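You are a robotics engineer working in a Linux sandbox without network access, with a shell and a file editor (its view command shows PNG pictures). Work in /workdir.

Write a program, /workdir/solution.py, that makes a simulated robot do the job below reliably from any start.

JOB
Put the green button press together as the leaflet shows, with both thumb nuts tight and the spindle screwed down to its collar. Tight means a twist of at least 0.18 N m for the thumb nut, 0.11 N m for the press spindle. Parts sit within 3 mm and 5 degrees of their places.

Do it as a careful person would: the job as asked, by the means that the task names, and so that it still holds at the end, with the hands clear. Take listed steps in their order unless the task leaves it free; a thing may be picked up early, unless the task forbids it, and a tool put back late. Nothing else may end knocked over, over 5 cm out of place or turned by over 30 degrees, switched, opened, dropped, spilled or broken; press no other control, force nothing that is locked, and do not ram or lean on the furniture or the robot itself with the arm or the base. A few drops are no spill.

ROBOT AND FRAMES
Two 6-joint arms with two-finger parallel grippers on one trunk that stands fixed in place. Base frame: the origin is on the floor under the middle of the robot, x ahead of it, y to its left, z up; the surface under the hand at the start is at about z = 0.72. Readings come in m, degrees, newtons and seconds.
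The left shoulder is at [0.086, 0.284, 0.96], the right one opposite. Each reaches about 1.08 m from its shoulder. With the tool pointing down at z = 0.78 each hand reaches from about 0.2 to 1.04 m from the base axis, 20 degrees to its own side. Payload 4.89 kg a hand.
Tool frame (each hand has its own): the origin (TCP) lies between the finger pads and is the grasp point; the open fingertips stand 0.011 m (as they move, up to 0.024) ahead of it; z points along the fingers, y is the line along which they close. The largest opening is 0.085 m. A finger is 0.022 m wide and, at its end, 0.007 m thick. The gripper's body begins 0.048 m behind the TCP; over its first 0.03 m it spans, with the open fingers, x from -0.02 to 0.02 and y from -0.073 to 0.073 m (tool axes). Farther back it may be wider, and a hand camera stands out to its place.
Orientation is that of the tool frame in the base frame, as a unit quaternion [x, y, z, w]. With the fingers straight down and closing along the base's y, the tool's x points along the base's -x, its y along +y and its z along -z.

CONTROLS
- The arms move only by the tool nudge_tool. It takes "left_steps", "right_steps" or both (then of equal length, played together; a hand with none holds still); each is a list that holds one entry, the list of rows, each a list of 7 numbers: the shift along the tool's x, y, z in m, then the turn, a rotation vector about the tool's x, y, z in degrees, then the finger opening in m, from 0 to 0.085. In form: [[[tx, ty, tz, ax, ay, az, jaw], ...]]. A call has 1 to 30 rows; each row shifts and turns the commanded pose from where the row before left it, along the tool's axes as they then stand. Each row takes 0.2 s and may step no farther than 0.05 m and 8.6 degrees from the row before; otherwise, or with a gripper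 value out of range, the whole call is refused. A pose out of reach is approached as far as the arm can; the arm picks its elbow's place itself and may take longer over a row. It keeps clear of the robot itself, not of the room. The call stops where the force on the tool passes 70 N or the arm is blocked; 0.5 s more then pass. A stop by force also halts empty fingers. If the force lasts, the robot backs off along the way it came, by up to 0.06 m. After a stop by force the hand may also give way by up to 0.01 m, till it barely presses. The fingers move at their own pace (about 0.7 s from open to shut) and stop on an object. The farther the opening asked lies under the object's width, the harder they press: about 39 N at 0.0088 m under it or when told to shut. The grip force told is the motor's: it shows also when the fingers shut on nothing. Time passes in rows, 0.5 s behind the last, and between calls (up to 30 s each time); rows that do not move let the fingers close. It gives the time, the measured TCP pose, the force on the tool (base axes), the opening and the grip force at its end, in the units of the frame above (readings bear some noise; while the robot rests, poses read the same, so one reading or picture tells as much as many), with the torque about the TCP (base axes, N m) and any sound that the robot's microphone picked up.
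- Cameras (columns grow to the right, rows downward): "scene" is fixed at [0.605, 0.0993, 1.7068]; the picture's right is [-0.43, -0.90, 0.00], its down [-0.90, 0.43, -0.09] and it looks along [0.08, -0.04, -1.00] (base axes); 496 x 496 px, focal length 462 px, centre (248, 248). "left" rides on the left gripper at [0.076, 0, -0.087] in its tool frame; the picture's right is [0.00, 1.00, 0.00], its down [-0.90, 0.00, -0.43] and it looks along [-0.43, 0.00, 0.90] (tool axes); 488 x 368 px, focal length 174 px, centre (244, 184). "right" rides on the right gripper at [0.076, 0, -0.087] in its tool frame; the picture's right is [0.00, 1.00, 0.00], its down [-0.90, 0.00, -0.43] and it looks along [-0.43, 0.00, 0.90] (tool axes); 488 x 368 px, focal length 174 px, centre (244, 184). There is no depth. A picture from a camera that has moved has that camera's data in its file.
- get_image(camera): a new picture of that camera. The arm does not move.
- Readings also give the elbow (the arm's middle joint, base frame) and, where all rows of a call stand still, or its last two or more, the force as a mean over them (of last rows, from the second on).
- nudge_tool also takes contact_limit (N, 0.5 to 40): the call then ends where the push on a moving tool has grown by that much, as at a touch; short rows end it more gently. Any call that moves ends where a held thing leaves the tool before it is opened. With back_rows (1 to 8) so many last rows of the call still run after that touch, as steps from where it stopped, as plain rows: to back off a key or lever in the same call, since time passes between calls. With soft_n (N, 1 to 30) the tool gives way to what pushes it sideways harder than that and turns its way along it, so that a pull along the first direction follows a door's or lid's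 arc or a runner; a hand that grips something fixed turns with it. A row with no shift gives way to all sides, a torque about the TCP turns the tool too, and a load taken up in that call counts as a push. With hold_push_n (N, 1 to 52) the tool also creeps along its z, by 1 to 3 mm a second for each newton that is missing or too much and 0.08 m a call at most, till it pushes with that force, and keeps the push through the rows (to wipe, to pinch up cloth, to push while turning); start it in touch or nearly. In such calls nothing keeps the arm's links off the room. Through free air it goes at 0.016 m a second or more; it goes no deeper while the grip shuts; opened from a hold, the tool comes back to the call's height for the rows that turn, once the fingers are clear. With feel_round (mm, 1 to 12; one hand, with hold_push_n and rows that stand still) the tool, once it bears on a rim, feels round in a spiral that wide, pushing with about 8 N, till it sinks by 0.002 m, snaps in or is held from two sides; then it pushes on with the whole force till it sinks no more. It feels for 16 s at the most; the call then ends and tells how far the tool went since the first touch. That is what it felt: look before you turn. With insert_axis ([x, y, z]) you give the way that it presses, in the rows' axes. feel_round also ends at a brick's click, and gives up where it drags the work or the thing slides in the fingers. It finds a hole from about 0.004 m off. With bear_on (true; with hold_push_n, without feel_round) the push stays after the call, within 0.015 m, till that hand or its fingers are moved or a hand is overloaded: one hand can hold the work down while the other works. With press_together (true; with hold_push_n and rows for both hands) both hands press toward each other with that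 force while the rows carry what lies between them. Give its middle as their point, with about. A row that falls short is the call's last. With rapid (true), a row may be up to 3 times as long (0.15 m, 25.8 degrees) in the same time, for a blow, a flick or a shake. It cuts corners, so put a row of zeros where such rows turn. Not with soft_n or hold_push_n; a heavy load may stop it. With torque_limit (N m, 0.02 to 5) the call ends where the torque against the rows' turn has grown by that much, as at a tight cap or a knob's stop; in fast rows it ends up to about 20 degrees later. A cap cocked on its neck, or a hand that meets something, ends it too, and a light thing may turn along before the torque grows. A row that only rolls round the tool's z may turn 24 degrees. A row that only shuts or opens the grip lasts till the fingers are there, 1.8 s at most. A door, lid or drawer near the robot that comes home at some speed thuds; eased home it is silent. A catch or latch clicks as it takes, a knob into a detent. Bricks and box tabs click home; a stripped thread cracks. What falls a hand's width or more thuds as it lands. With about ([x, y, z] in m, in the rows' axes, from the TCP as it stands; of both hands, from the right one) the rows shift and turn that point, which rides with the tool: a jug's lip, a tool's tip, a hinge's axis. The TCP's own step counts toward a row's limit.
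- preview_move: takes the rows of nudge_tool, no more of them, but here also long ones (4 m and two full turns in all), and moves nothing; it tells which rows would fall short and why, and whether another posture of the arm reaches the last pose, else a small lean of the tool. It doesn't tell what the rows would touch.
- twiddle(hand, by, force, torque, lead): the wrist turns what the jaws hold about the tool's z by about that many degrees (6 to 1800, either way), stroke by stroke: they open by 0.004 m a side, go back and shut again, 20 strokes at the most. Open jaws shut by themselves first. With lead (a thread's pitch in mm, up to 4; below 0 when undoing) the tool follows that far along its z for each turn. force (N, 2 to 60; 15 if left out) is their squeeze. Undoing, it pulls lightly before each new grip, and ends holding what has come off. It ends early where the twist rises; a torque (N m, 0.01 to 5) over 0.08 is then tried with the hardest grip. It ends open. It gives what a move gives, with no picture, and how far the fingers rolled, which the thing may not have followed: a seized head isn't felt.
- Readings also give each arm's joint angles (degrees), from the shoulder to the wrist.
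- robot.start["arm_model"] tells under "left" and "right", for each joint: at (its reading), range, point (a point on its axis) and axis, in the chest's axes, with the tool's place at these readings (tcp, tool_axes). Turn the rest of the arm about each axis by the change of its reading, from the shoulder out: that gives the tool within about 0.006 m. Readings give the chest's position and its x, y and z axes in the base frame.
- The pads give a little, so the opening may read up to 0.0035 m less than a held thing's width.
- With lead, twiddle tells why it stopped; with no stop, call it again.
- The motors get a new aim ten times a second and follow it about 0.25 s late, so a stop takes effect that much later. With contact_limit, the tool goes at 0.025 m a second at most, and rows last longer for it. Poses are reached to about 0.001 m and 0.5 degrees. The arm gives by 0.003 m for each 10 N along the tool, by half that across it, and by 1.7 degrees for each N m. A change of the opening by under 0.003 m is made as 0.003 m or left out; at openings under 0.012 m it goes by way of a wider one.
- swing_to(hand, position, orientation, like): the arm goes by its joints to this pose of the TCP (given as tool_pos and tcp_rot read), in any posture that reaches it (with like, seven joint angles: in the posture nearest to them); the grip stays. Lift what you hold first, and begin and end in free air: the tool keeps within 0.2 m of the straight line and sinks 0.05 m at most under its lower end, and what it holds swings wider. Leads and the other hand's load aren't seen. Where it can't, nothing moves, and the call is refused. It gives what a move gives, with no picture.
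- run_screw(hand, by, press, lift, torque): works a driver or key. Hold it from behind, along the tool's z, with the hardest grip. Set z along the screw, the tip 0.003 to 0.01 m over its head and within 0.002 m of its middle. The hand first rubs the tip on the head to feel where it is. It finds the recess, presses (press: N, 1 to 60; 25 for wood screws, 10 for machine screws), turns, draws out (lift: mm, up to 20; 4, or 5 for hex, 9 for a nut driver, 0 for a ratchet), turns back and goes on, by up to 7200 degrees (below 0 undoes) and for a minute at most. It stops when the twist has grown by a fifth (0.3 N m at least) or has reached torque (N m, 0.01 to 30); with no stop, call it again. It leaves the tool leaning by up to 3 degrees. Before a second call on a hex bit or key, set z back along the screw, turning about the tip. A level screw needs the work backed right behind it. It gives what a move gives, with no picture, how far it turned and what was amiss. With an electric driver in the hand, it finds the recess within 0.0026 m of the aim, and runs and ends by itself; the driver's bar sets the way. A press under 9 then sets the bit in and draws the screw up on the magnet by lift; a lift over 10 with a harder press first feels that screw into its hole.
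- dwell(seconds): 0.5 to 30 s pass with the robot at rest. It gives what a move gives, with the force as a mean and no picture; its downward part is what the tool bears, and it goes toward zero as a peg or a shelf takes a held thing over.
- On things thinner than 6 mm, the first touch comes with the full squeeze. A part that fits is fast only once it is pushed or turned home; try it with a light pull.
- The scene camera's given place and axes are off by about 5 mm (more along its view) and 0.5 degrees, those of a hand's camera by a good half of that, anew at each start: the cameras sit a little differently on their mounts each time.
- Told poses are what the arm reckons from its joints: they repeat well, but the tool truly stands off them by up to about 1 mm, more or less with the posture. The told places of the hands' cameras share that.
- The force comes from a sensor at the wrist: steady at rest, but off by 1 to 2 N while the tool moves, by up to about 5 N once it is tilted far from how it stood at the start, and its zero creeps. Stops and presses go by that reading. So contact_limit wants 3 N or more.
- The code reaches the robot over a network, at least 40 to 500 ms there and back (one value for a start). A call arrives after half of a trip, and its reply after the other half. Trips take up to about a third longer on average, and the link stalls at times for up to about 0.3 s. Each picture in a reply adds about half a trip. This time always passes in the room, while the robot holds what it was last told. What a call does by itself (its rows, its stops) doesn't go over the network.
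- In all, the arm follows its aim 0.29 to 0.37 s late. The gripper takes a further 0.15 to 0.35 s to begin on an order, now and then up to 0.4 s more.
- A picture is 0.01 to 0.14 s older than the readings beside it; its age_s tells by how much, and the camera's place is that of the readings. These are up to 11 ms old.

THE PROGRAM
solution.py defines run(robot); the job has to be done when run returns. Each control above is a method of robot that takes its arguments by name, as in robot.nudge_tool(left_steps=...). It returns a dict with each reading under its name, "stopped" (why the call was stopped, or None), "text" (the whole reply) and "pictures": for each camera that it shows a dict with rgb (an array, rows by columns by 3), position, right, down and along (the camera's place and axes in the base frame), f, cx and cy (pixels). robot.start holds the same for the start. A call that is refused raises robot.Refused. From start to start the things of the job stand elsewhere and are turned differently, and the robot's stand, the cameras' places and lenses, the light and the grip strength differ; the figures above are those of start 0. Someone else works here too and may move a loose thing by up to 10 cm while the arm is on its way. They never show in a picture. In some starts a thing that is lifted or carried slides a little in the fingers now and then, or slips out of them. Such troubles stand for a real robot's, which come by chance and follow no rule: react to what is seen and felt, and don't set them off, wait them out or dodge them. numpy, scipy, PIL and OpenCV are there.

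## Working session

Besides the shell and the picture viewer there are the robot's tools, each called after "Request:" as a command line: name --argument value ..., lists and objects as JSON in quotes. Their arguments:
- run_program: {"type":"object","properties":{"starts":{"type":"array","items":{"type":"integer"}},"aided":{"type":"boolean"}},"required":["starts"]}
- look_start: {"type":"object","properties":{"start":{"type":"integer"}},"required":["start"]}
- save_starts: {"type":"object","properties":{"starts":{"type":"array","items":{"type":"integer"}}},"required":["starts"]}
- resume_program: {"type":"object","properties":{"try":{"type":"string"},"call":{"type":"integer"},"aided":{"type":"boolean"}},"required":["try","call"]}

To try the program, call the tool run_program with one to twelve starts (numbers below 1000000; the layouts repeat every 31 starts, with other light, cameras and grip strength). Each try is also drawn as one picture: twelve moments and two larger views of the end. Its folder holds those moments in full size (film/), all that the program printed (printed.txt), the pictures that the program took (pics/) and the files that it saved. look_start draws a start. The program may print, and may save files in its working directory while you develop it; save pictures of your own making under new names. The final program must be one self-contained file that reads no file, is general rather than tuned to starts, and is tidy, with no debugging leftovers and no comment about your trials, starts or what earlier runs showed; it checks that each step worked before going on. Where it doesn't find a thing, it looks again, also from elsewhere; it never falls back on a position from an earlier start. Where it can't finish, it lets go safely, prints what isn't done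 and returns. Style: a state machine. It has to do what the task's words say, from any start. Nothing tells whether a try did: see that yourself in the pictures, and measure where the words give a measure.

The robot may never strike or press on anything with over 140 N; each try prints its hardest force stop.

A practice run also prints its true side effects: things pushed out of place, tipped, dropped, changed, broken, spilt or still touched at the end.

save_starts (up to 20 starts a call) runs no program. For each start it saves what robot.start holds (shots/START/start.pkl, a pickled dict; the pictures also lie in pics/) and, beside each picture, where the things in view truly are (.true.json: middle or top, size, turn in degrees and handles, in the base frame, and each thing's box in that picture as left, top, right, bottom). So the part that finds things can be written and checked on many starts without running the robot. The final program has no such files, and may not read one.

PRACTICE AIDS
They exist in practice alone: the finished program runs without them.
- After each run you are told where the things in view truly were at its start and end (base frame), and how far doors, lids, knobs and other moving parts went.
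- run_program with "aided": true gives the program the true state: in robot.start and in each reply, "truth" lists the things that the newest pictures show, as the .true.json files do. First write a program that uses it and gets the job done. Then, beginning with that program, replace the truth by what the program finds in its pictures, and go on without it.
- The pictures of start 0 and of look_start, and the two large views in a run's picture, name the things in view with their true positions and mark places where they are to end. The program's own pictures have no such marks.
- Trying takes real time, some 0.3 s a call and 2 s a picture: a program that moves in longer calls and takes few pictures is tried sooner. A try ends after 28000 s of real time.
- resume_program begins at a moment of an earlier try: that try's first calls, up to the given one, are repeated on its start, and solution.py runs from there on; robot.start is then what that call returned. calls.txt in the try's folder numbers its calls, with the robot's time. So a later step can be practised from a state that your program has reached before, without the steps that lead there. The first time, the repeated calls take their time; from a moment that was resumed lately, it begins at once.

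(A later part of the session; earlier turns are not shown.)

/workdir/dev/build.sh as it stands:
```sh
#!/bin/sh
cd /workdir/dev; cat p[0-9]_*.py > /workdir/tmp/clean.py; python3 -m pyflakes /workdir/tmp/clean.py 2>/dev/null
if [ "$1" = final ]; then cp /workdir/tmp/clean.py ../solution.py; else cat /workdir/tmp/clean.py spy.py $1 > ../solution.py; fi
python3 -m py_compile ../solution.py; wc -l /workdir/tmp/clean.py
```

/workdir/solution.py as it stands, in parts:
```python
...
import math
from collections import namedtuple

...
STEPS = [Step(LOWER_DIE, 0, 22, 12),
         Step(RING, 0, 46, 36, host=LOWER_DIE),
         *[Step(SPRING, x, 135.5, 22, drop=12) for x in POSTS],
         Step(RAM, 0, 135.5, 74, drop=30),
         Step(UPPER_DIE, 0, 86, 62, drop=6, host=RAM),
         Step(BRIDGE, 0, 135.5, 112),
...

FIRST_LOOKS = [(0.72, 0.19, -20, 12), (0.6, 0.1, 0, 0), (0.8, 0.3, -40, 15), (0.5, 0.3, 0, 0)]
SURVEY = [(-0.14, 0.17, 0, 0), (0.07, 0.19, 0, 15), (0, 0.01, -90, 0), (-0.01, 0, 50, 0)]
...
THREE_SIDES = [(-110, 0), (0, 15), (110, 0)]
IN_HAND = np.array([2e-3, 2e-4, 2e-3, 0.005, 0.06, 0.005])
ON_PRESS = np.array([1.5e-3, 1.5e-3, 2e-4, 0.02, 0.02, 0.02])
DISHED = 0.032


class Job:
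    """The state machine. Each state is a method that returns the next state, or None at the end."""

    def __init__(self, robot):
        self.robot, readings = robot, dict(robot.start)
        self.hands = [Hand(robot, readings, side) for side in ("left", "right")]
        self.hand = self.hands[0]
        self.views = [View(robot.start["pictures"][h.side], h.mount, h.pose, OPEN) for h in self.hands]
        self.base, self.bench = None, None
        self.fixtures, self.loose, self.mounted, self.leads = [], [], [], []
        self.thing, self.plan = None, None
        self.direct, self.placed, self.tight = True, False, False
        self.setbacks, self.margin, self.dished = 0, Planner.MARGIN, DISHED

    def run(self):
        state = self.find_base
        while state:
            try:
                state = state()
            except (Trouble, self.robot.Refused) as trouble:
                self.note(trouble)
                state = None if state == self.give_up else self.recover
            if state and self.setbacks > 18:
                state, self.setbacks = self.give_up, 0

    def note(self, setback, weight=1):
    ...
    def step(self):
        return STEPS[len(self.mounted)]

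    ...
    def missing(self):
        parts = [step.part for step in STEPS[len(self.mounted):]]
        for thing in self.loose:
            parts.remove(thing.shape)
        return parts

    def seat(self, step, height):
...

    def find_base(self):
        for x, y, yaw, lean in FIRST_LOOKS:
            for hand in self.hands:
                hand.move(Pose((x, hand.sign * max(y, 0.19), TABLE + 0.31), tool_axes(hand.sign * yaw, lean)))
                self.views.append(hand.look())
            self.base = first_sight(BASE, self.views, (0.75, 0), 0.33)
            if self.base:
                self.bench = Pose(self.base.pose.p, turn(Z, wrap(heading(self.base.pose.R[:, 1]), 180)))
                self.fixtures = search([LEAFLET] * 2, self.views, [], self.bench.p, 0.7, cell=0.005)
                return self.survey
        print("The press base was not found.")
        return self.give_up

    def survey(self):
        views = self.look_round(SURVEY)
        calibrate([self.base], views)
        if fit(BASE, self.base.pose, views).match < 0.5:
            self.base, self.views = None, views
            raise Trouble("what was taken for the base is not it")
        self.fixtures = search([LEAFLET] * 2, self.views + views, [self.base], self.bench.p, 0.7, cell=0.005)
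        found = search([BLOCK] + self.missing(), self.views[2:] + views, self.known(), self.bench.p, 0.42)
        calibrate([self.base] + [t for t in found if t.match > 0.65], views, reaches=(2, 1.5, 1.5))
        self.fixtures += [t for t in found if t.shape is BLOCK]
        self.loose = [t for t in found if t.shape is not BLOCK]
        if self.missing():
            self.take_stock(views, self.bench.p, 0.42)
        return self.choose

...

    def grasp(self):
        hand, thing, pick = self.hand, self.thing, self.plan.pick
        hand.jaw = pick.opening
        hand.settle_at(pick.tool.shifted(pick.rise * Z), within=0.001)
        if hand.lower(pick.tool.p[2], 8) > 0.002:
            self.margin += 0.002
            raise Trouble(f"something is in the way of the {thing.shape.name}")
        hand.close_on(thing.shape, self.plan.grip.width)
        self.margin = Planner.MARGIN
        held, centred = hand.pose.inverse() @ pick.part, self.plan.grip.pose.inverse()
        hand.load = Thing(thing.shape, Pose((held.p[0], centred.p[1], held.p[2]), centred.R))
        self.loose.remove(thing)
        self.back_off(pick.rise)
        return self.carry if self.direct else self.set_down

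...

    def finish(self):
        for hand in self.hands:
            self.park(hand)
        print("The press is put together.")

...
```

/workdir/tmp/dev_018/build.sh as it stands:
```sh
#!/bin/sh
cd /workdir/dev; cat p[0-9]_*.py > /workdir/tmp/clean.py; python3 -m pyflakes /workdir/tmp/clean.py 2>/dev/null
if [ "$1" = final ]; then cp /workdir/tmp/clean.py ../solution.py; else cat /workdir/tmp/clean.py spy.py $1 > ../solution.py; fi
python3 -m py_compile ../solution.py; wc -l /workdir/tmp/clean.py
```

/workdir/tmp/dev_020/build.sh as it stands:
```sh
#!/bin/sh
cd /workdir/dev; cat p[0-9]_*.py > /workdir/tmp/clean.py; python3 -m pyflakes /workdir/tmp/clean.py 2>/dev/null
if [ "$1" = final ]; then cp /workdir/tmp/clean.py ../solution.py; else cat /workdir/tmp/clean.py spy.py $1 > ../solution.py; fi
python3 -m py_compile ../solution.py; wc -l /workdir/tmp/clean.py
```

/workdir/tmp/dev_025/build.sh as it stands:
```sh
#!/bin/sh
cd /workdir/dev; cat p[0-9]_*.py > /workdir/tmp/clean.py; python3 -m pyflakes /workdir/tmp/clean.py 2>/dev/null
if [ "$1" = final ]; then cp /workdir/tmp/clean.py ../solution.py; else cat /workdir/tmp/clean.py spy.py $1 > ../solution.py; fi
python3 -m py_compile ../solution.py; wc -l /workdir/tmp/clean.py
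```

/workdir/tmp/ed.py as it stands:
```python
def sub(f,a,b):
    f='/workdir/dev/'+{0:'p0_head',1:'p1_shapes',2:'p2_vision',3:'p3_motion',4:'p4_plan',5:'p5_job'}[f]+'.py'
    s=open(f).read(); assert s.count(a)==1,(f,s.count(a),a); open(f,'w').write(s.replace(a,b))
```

```bash
cd /workdir; cat dev/p2_vision.py
```

```text
# ---------------------------------------------------------------- seeing

class Thing:
    """A shape at a pose, with the share of its edges that the pictures bore out."""

    def __init__(self, shape, pose, match=0.0):
        self.shape, self.pose, self.match = shape, pose, match

    @property
    def middle(self):
        return self.pose(self.shape.height / 2 * Z)

    @property
    def skin(self):
        return self.pose(self.shape.skin)

    @property
    def rest(self):
        """Which of the part's rests it is nearest to; 0, the usual one, only if it is close to that."""
        tilt = min(self.pose.tilt(), 180 - self.pose.tilt()) if self.shape.reversible else self.pose.tilt()
        misses = [abs(tilt - rest.tilt()) for rest in self.shape.rests]
        return int(np.argmin([3 * misses[0], *misses[1:]]))

    def ledge(self):
        """Spots on its flat top, where a small part may have come to lie."""
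        if self.shape.round or self.pose.tilt() > 15:
            return []
        plate = self.shape.solids[0]
        xs, ys = (np.linspace(-half, half, 1 + round(half / 0.016)) for half in plate.outline.max(0) - 0.015)
        return self.pose(list(itertools.product(xs, ys, [plate.z1])))

    def nudge(self, step):
        self.pose = self.pose.turned(Rotation.from_rotvec(step[3:]).as_matrix(), self.middle).shifted(step[:3])

    def overlaps(self, other, by=0.002):
        return any(a.shape.contains(a.pose.inverse()(b.skin), by) for a, b in ((self, other), (other, self)))

    def clear_of(self, others):
        near = [t for t in others if t.shape is LEAFLET or gap(t.middle, self.middle) < 0.2]
        return not any(np.linalg.norm(t.middle - self.middle) < 0.012 or self.overlaps(t, 0.003) for t in near)


def ranked(things):
    return sorted(things, key=lambda t: -t.match)


def best_of(things):
    return ranked(things)[0]


class Mount:
    """How a hand's camera truly sits, against the place that is told for it."""

    def __init__(self):
        self.error = np.zeros(6)
        self.pose = Pose()

    def correct(self, step):
        self.error = self.error + step
        self.pose = Pose(self.error[:3], Rotation.from_rotvec(self.error[3:]).as_matrix())


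class View:
    """One picture from a hand's camera."""

    def __init__(self, picture, mount, tool, opening):
        self.told = Pose(picture["position"], np.c_[picture["right"], picture["down"], picture["along"]])
        self.mount, self.tool = mount, tool
        self.f = picture["f"]
        self.centre = np.array([picture["cx"], picture["cy"]]) - 0.5
        self.rgb = cv2.GaussianBlur(np.asarray(picture["rgb"], np.float32), (0, 0), 0.6)
        self.open = np.zeros(self.rgb.shape[:2], np.uint8)
        self.open[1:-1, 1:-1] = 1
        self.open = self.blanked([tool(Gripper.to_tool(s.corners)) for s in Gripper(opening).in_view])

    def blanked(self, solids):
        """The mask of open pixels, less the outlines of these sets of corners."""
        mask = self.open.copy()
        for corners in solids:
            pixels, depth = self.project(corners)
            if depth.min() > 0.01:
                cv2.fillConvexPoly(mask, cv2.convexHull(np.int32(np.round(pixels))), 0)
        return cv2.erode(mask, np.ones((5, 5), np.uint8))

    def without(self, things):
        view = copy.copy(self)
        view.open = self.blanked([t.pose(s.corners) for t in things for s in t.shape.solids])
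        return view

    def without_edges(self, things):
        view = copy.copy(self)
        view.open = self.open.copy()
        for thing in things:
            points, tangents, _ = thing.shape.edges(thing.pose.inverse()(self.camera.p))
            ends = [self.project(thing.pose(points + d * tangents))[0] for d in (-0.003, 0.003)]
            cv2.polylines(view.open, np.int32(np.round(np.stack(ends, 1))), False, 0, 3)
        return view

    def from_tool(self):
        """The same picture, with the tool's frame for the world."""
        view = copy.copy(self)
        view.told, view.tool = self.tool.inverse() @ self.told, Pose()
        return view

    @property
    def camera(self):
        return self.told @ self.mount.pose

    def project(self, points):
        local = self.camera.inverse()(points)
        depth = np.maximum(local[:, 2], 0.01)
        return local[:, :2] * (self.f / depth[:, None]) + self.centre, depth

    def shows(self, pixels):
        column, row = np.round(pixels).astype(int).T
        rows, columns = self.open.shape
        return self.open[np.clip(row, 0, rows - 1), np.clip(column, 0, columns - 1)] > 0

    def sample(self, pixels):
        pixels = np.float32(pixels)
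        return cv2.remap(self.rgb, pixels[..., 0], pixels[..., 1], cv2.INTER_CUBIC, borderMode=cv2.BORDER_REPLICATE)

    def unhidden(self, points, others):
        shown = self.shows(self.project(points)[0])
        for other in others:
            own = other.pose.inverse()
            shown &= ~other.shape.hides(own(points), own(self.camera.p), 0.001)
        return shown

    def find_edges(self, shape, pose, reach, others=()):
        """Looks across each edge of the shape, up to reach pixels away, for a step in colour."""
        camera = self.camera
        points, tangents, trust = shape.edges(pose.inverse()(camera.p))
        points, tangents = pose(points), tangents @ pose.R.T
        pixels, depth = self.project(points)
        along = self.project(points + 0.001 * tangents)[0] - pixels
        stretch = np.linalg.norm(along, axis=1)
        keep = self.unhidden(points, others) & (stretch > 0.00025 * self.f / depth)
        if keep.sum() < 6:
            return None
        points, pixels, depth, trust = points[keep], pixels[keep], depth[keep], trust[keep]
        along = along[keep] / stretch[keep, None]
        across = np.c_[along[:, 1], -along[:, 0]]
        steps = np.arange(-reach - 1, reach + 1.01, 0.5)
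        lines = pixels[:, None] + steps[:, None] * across[:, None]
        left, middle, right = (self.sample(lines + k * along[:, None]) for k in (-1, 0, 1))
        colour = (left + middle + right) / 3
        slope = np.linalg.norm(colour[:, 2:] - colour[:, :-2], axis=2)
        before, at, after = slope[:, :-2], slope[:, 1:-1], slope[:, 2:]
        sideways = np.linalg.norm(right - left, axis=2)[:, 2:-2] / 2
        contrast = (at - 1.5 * sideways) / (colour[:, 2:-2].mean(2) + 30)
        strength = np.where((at >= before) & (at > after), np.clip(contrast, 0, None), 0)
        strength = strength ** 2 / (strength ** 2 + 0.07 ** 2)
        best = (strength * np.exp(-0.5 * (steps[2:-2] / reach) ** 2)).argmax(1)
        pick = np.arange(len(best)), best
        bend = np.minimum(before[pick] - 2 * at[pick] + after[pick], -1e-6)
        offset = steps[2:-2][best] + np.clip(0.25 * (before[pick] - after[pick]) / bend, -0.25, 0.25)
        outward = -((pixels - self.centre) * across).sum(1)
        rate = (np.c_[self.f * across, outward] / depth[:, None]) @ camera.R.T
        glare = colour.min((1, 2)) > 228
        return Edges(points, rate, offset, strength[pick], np.where(glare, 0.25 * trust, trust))

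    def rectified(self, z, corner, size, cell):
        """The picture laid on the level plane at z: edge directions (angle doubled) and where it has any."""
        camera = self.camera
        plane = np.c_[cell * X, cell * Y, np.r_[corner, z] - camera.p]
        lens = np.array([[self.f, 0, self.centre[0]], [0, self.f, self.centre[1]], [0, 0, 1]])
        warp = lens @ camera.R.T @ plane
        flat = np.log(cv2.warpPerspective(self.rgb, warp, size, flags=cv2.INTER_LINEAR | cv2.WARP_INVERSE_MAP) + 30)
        valid = cv2.warpPerspective(self.open, warp, size, flags=cv2.INTER_NEAREST | cv2.WARP_INVERSE_MAP)
        columns, rows = np.ogrid[:size[0], :size[1]]
        near = np.hypot(corner[0] + cell * columns - camera.p[0], corner[1] + cell * rows - camera.p[1]).T
        valid = cv2.erode(valid, np.ones((3, 3), np.uint8)) * (near < 1.6 * (camera.p[2] - z))
        gx, gy = (cv2.Sobel(flat, cv2.CV_32F, *order, scale=1 / 8) for order in ((1, 0), (0, 1)))
        xx, yy, xy = ((a * b) @ np.ones(3, np.float32) for a, b in ((gx, gx), (gy, gy), (gx, gy)))
        weight = valid / (xx + yy + 0.08 ** 2)
        return np.stack([(xx - yy) * weight, 2 * xy * weight, valid]).astype(np.float32)


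class Edges:
    """Edge points of a shape, the pixels they move per metre across the edge, and what was found there."""

    def __init__(self, points, rate, offset, strength, trust):
        self.points, self.rate, self.offset, self.strength, self.trust = points, rate, offset, strength, trust

    def rates(self, about):
        return np.c_[self.rate, np.cross(self.points - about, self.rate)]

    def borne_out(self):
        return self.trust * self.strength * np.exp(-0.5 * (self.offset / 0.8) ** 2)


def solve(rates, offset, weight, prior, pull, spread):
    """Robust least squares; prior holds how far each unknown may stray, pull how far it has."""
    step = np.zeros(rates.shape[1])
    for width in (spread, spread / 2, spread / 3):
        w = weight / (1 + ((offset - rates @ step) / max(width, 0.4)) ** 2)
        step = np.linalg.solve(rates.T @ (rates * w[:, None]) + np.diag(prior ** -2.0),
                               rates.T @ (w * offset) - pull * prior ** -2.0)
    return step


ON_TABLE = np.array([5e-3, 5e-3, 1e-6, 1e-6, 1e-6, 0.1])
PROPPED = np.array([5e-3, 5e-3, 5e-3, 0.2, 0.2, 0.2])


def fit(shape, pose, views, others=(), freedom=ON_TABLE, reaches=(3, 2, 1.5, 1.5)):
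    """Moves the shape, about its middle, till its edges lie on those in the pictures."""
    thing, strayed = Thing(shape, pose), np.zeros(6)
    for reach in reaches:
        found = [e for e in (v.find_edges(shape, thing.pose, reach, others) for v in views) if e]
        if not found:
            return Thing(shape, pose)
        thing.match = sum(e.borne_out().sum() for e in found) / (sum(e.trust.sum() for e in found) + 5)
        step = solve(np.vstack([e.rates(thing.middle) for e in found]), np.concatenate([e.offset for e in found]),
                     np.concatenate([e.strength * e.trust for e in found]), freedom, strayed, reach)
        thing.nudge(step)
        strayed += step
    return thing


def fit_propped(shape, pose, views, others):
    return fit(shape, pose, views, others, PROPPED, (6, 5, 4, 3, 3, 2, 1.5, 1.5))


def or_propped(thing, views, others, rivals=()):
    """The thing as it is, unless a free fit of it or a rival is clearly better and runs into nothing."""
    fits = [fit_propped(t.shape, t.pose, views, others) for t in [thing, *rivals]]
    fits = [t for t in fits if t.match > thing.match + 0.12 and t.skin[:, 2].min() > TABLE - 0.003]
    return best_of([thing] + [t for t in fits if not any(t.overlaps(other, 0.003) for other in others)])


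def weakest_match(thing, views, others):
    """The match in its worst direction: low where a straight edge, or one of the others', was taken for it."""
    borne, whole = np.zeros((2, 2)), 2.5 * np.eye(2)
    for edges in filter(None, (v.without_edges(others).find_edges(thing.shape, thing.pose, 1.5, others)
                               for v in views)):
        across = edges.rate[:, :2] / (np.linalg.norm(edges.rate[:, :2], axis=1, keepdims=True) + 1e-9)
        borne, whole = borne + across.T * edges.borne_out() @ across, whole + across.T * edges.trust @ across
    return eigvalsh(borne, whole)[0]


def calibrate(things, views, reaches=(5, 4, 3, 2, 2, 1.5, 1.5)):
    """Fits the things and the cameras' mounts together."""
    mounts = list({id(v.mount): v.mount for v in views}.values())
    prior = np.concatenate([ON_TABLE] * len(things) + [np.repeat([0.003, 0.005], 3)] * len(mounts))
    for reach in reaches:
        rates, offset, weight = [], [], []
        for (k, thing), view in itertools.product(enumerate(things), views):
            edges = view.find_edges(thing.shape, thing.pose, reach, [t for t in things if t is not thing])
            if edges:
                camera, m = view.camera, len(things) + mounts.index(view.mount)
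                row = np.zeros((len(edges.offset), len(prior)))
                row[:, 6 * k:6 * k + 6] = edges.rates(thing.middle)
                row[:, 6 * m:6 * m + 6] = -edges.rates(camera.p) @ np.kron(np.eye(2), camera.R)
                rates.append(row)
                offset.append(edges.offset)
                weight.append(edges.strength * edges.trust)
        if not rates:
            return
        pull = np.concatenate([np.zeros(6 * len(things))] + [m.error for m in mounts])
        steps = solve(np.vstack(rates), np.concatenate(offset), np.concatenate(weight), prior, pull, reach)
        steps = steps.reshape(-1, 6)
        for thing, step in zip(things, steps):
            thing.nudge(step)
        for mount, step in zip(mounts, steps[len(things):]):
            mount.correct(step)


class EdgeMap:
    """The edges of several views, laid together on level planes, to search a patch of the table for shapes."""
    BORDER = 52

    def __init__(self, views, middle, radius, cell=0.002, blur=0.5):
        self.views, self.cell, self.blur, self.levels = views, cell, blur, {}
        self.cells = 2 * round(radius / cell) + 1
        self.corner = np.asarray(middle[:2]) - radius - self.BORDER * cell

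    def level(self, height):
        key = round(height / self.cell)
        if key not in self.levels:
            size = (self.cells + 2 * self.BORDER,) * 2
            total = sum(v.rectified(TABLE + key * self.cell, self.corner, size, self.cell) for v in self.views)
            self.levels[key] = [cv2.GaussianBlur(t / (total[2] + 0.5), (0, 0), self.blur) for t in total[:2]]
        return self.levels[key]

    def likely(self, shape, rest, count):
        """The best few poses for a shape that rests on the table as given."""
        points, tangents, trust = shape.edges(rest.inverse()(10 * Z))
        points, tangents = rest(points), tangents @ rest.R.T
        keep = np.flatnonzero((np.abs(tangents[:, 2]) < 0.85) & (trust > 0.5) & (points[:, 2] < 0.07))
        keep = keep[::1 + len(keep) // 90]
        best = np.full((self.cells, self.cells), -np.inf, np.float32)
        best_yaw = np.zeros_like(best)
        for yaw in shape.yaws(rest):
            R = turn(Z, yaw)
            score = np.zeros_like(best)
            for point, tangent in zip(points[keep] @ R.T, tangents[keep] @ R.T):
                i, j = np.round(point[:2] / self.cell).astype(int) + self.BORDER
                double = 2 * math.atan2(tangent[1], tangent[0])
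                for field, share in zip(self.level(point[2]), (-math.cos(double), -math.sin(double))):
                    cv2.scaleAdd(field[j:j + self.cells, i:i + self.cells], share, score, score)
            best_yaw[score > best] = yaw
            best = np.maximum(best, score)
        return [Pose(self.place(j, i), turn(Z, float(best_yaw[j, i]))) @ rest for j, i in peaks(best, count, 6)]

    def place(self, row, column):
        return np.r_[self.corner + (np.array([column, row]) + self.BORDER) * self.cell, TABLE]

    def lumps(self, count):
        """Spots with edges that run all ways, as those of a small thing do."""
        size, inner = (self.cells + 2 * self.BORDER,) * 2, slice(self.BORDER, -self.BORDER)
        total, seen = 0, 0.7
        for view in self.views:
            a, b, valid = view.rectified(TABLE + 0.016, self.corner, size, self.cell)[:, inner, inner]
            a, b, strength, valid = (cv2.GaussianBlur(f, (0, 0), 0.012 / self.cell)
                                     for f in (a, b, np.hypot(a, b), valid))
            total, seen = total + np.sqrt(np.abs(strength - np.hypot(a, b)) * valid), seen + valid
        return [self.place(j, i) for j, i in peaks(total / seen, count, 12)]


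def peaks(score, count, apart):
    for _ in range(count):
        row, column = np.unravel_index(score.argmax(), score.shape)
        cv2.circle(score, (int(column), int(row)), apart, -1e9, -1)
        yield row, column


def probe(part, rest, views, spot, cell=0.002, play=8, half=24):
    """For each turn of a part that rests as given, its likeliest pose near a spot, by how each view would show it."""
    z, reach = spot[2] + rest(part.height / 2 * Z)[2], play + half
    corner, size = spot[:2] - reach * cell, (2 * reach + 1,) * 2
    flats = [(v.camera.p, cv2.GaussianBlur(np.dstack(v.rectified(z, corner, size, cell)[:2]), (0, 0), 0.6))
             for v in views]
    for yaw in part.yaws(rest)[::2]:
        pose, score = Pose(spot, turn(Z, yaw)) @ rest, 0
        for eye, flat in flats:
            points, tangents, trust = part.edges(pose.inverse()(eye))
            a, b = ((eye + (p - eye) * (z - eye[2]) / (p[:, 2:] - eye[2]) - spot) @ (1, 1j, 0) / cell
                    for p in (pose(points), pose(points + cell * tangents)))
            across = -trust * (b - a) ** 2 / np.maximum(abs(b - a), 0.5)
            stencil = np.zeros((2 * half + 1, 2 * half + 1, 2), np.float32)
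            cells = np.clip(np.round([a.imag, a.real]), -half, half).astype(int) + half
            np.add.at(stencil, tuple(cells), np.c_[across.real, across.imag])
            score = score + cv2.matchTemplate(flat, stencil, cv2.TM_CCORR)
        column, row = cv2.minMaxLoc(score)[3]
        yield pose.shifted(np.array([column - play, row - play, 0]) * cell)


def showing(views, point, others):
    """The views that show the place round the point, the nearest first."""
    around = point + 0.012 * np.array([X, -X, Y, -Y])
    views = [v for v in views if v.unhidden(around, others).sum() >= 2]
    return sorted(views, key=lambda v: np.linalg.norm(v.camera.p - point))


def poses_at(part, spot, views, known, rests=None):
    """Fits of a part near a spot, in all the ways it can lie there."""
    views = showing(views, spot + 0.015 * Z, known)[:4]
    return [fit(part, pose, views, known) for rest in rests or part.rests if len(views) > 1
            for pose in probe(part, rest, views, spot)]


def identify(lead, parts, views, known):
    """Which of the parts lies at the lead, and how: at rest, or else at any slant."""
    part, spot = lead.shape, np.r_[lead.middle[:2], lead.skin[:, 2].min()]
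    rivals, slanted = [fit(part, lead.pose, views, known)], []
    if part.round:
        rivals += [t for other in parts if other.round for t in poses_at(other, spot, views, known)]
        slanted = poses_at(part, spot, views, known, [part.resting(tilt) for tilt in (30, 60, 90, 120, 150)])
    seen = best_of([Thing(part, lead.pose)] + [t for t in rivals if t.clear_of(known)])
    return or_propped(seen, views, known, ranked(slanted)[:12])


def unevenness(thing, views):
    """How far the shading of a round part's top strays from a plain slope, in the two views with least glare."""
    x, y = np.mgrid[-10:11, -10:11] / 1000
    inside = np.hypot(x, y) < 0.0095
    points = thing.pose(np.c_[x.ravel(), y.ravel(), np.full(x.size, thing.shape.height)])
    slope = np.c_[x[inside], y[inside], np.ones(inside.sum())]
    shades = [np.log(v.sample(v.project(points)[0].reshape(*x.shape, 2)).mean(2) + 10) for v in views]
    rests = []
    for shade in sorted(shades, key=lambda s: s[inside].mean())[:2]:
        total, weight = (cv2.GaussianBlur(f * inside, (0, 0), 1.0)[inside] for f in (shade, 1.0))
        rests.append(np.std(total / weight - slope @ np.linalg.lstsq(slope, total / weight, rcond=None)[0]))
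    return np.mean(rests)


def search(shapes, views, known, middle, radius, **grid):
    """Finds as many of the shapes as it can, in their usual rest and apart from the known things."""
    found, missing = [], list(shapes)
    while missing:
        edges = EdgeMap([v.without(known + found) for v in views], middle, radius, **grid)
        rivals = [fit(shape, pose, views, known + found)
                  for shape in dict.fromkeys(missing) for pose in edges.likely(shape, shape.rests[0], 6)]
        before = len(found)
        for thing in ranked(rivals):
            if thing.shape in missing and thing.match > thing.shape.sure and thing.clear_of(known + found):
                found.append(thing)
                missing.remove(thing.shape)
        if len(found) == before:
            break
    return found


def first_sight(shape, views, middle, radius):
    """Finds a big shape, or None, and on it how the cameras sit: till then their pictures do not agree."""
    def tried(pose):
        for view in views:
            view.mount.correct(-view.mount.error)
        thing = Thing(shape, pose)
        calibrate([thing], views)
        return fit(shape, thing.pose, views)

    poses = EdgeMap(views, middle, radius, blur=1.5).likely(shape, shape.rests[0], 10)
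    thing = tried(best_of(map(tried, poses)).pose)
    return thing if thing.match > 0.55 else None


def credible(rivals, views, known):
    """The best few of these fits that the pictures bear out all round, the likeliest first."""
    leads = []
    for thing in ranked(rivals)[:60]:
        if len(leads) < 4 and thing.match > 0.55 * thing.shape.sure and thing.clear_of(known + leads):
            near = showing(views, thing.middle, known)[:4]
            match = weakest_match(thing, near, known) if len(near) > 1 else 0
            if match > 0.42 * thing.shape.sure:
                leads.append(Thing(thing.shape, thing.pose, match))
    return ranked(leads)


def strays(part, views, known, middle, radius):
    """Where a part may have got to round the middle: on the table, or else on or against other things."""
    edges = EdgeMap([v.without([t for t in known if part.round or t.shape is LEAFLET]) for v in views], middle, radius)
    rivals = [fit(part, pose, views, known) for rest in part.rests for pose in edges.likely(part, rest, 4)]
    if part.round:
        rivals += [t for spot in edges.lumps(round(32 * radius)) for t in poses_at(part, spot, views, known)]
    leads = credible(rivals, views, known)
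    if leads and leads[0].match > 1.2 * part.sure:
        return leads
    if part.round:
        spots = [spot for thing in known for spot in thing.ledge() if gap(spot, middle) < radius]
        rivals += [t for spot in spots for t in poses_at(part, spot, views, known)]
    else:
        rivals += [fit_propped(part, pose, views, known)
                   for tilt in (6, 12, 20) for pose in edges.likely(part, part.resting(tilt), 4)]
    return credible(rivals, views, known)
```

```bash
cd /workdir; cp -r dev tmp/dev_031; cat > /tmp/e.py <<'EOF'
exec(open('/workdir/tmp/ed.py').read())
sub(0, "from collections import namedtuple", "from collections import Counter, namedtuple")
sub(5, """        parts = [step.part for step in STEPS[len(self.mounted):]]
        for thing in self.loose:
            parts.remove(thing.shape)
        return parts
""", """        needed = Counter(step.part for step in STEPS[len(self.mounted):])
        return list((needed - Counter(t.shape for t in self.loose)).elements())
""")
sub(5, "state = None if state == self.give_up else self.recover", "state = None if state in (self.finish, self.give_up) else self.recover")
sub(5, """            if state and self.setbacks > 18:
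                state, self.setbacks = self.give_up, 0
""", """            if state and self.setbacks > PATIENCE:
                state = self.give_up
""")
sub(5, """FIRST_LOOKS = [""", """# Where the hands look from: ahead, aside, yaw and lean. The first looks are in the base frame, the surveys
# about the press; THREE_SIDES holds yaw and lean alone.
FIRST_LOOKS = [""")
sub(5, """IN_HAND = np""", """
# How far a fit may stray (three shifts, three turns).
IN_HAND = np""")
sub(5, """DISHED = 0.032
""", """
DISHED = 0.032  # unevenness of shading from which on a die's face counts as dished
PATIENCE = 18  # setbacks that one step may have
""")
sub(5, '''    """The state machine. Each state is a method that returns the next state, or None at the end."""
''', '''    """The state machine. Each state is a method that returns the next state, or None at the end.

    At first:      find_base > survey
    For each part: choose > approach > grasp > carry > insert > (tighten) > check
    To regrip:     grasp > set_down > examine > choose
    After trouble: recover > check or look_near > choose > examine or seek
    At last:       finish, or give_up

    Things are fixtures (to keep clear of), loose parts, mounted parts, or leads (sightings still in doubt).
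    """
''')
sub(5, '''    def find_base(self):
''', '''    def find_base(self):
        """Looks from one place after another till the press base is seen."""
''')
sub(5, '''    def survey(self):
''', '''    def survey(self):
        """Looks round the base with both hands, and finds the parts."""
''')
sub(5, '''    def grasp(self):
''', '''    def grasp(self):
        """Takes the part and lifts it."""
''')
sub(5, '''    def finish(self):
''', '''    def finish(self):
        """Takes the hands clear."""
''')
EOF
python3 /tmp/e.py; dev/build.sh final; awk 'length>120' solution.py | head; python3 - <<'EOF'
import re,collections
s=open('/workdir/solution.py').read()
w=collections.Counter(re.findall(r'[A-Za-z_]\w*',s))
names=set(re.findall(r'(?:def|class) (\w+)',s))|set(re.findall(r'self\.(\w+)',s))|set(re.findall(r'\b([A-Z][A-Z_]+)\b',s))
print([n for n in names if w[n]<2])
EOF
grep -n "print(\|open(\|#" solution.py | cut -c1-150
```

```text
1597 /workdir/tmp/clean.py
['INTER_LINEAR', 'INTER_CUBIC', '__call__', 'TM_CCORR', '__matmul__', 'BORDER_REPLICATE', 'INTER_NEAREST']
19:# ---------------------------------------------------------------- poses
80:# ---------------------------------------------------------------- shapes (mm, z up from the underside)
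346:# ---------------------------------------------------------------- seeing
794:# ---------------------------------------------------------------- moving
932:# ---------------------------------------------------------------- planning
1090:# ---------------------------------------------------------------- the job
1115:# Where the hands look from: ahead, aside, yaw and lean. The first looks are in the base frame, the surveys
1116:# about the press; THREE_SIDES holds yaw and lean alone.
1123:# How far a fit may stray (three shifts, three turns).
1127:DISHED = 0.032  # unevenness of shading from which on a die's face counts as dished
1128:PATIENCE = 18  # setbacks that one step may have
1166:        print(f"Setback: {setback}.")
1169:    # What is known, and moves that many states share.
1312:    # The states.
1325:        print("The press base was not found.")
1583:        print("The press is put together.")
1587:        print("Not done:", ", ".join(step.part.name for step in STEPS[len(self.mounted):]))
```

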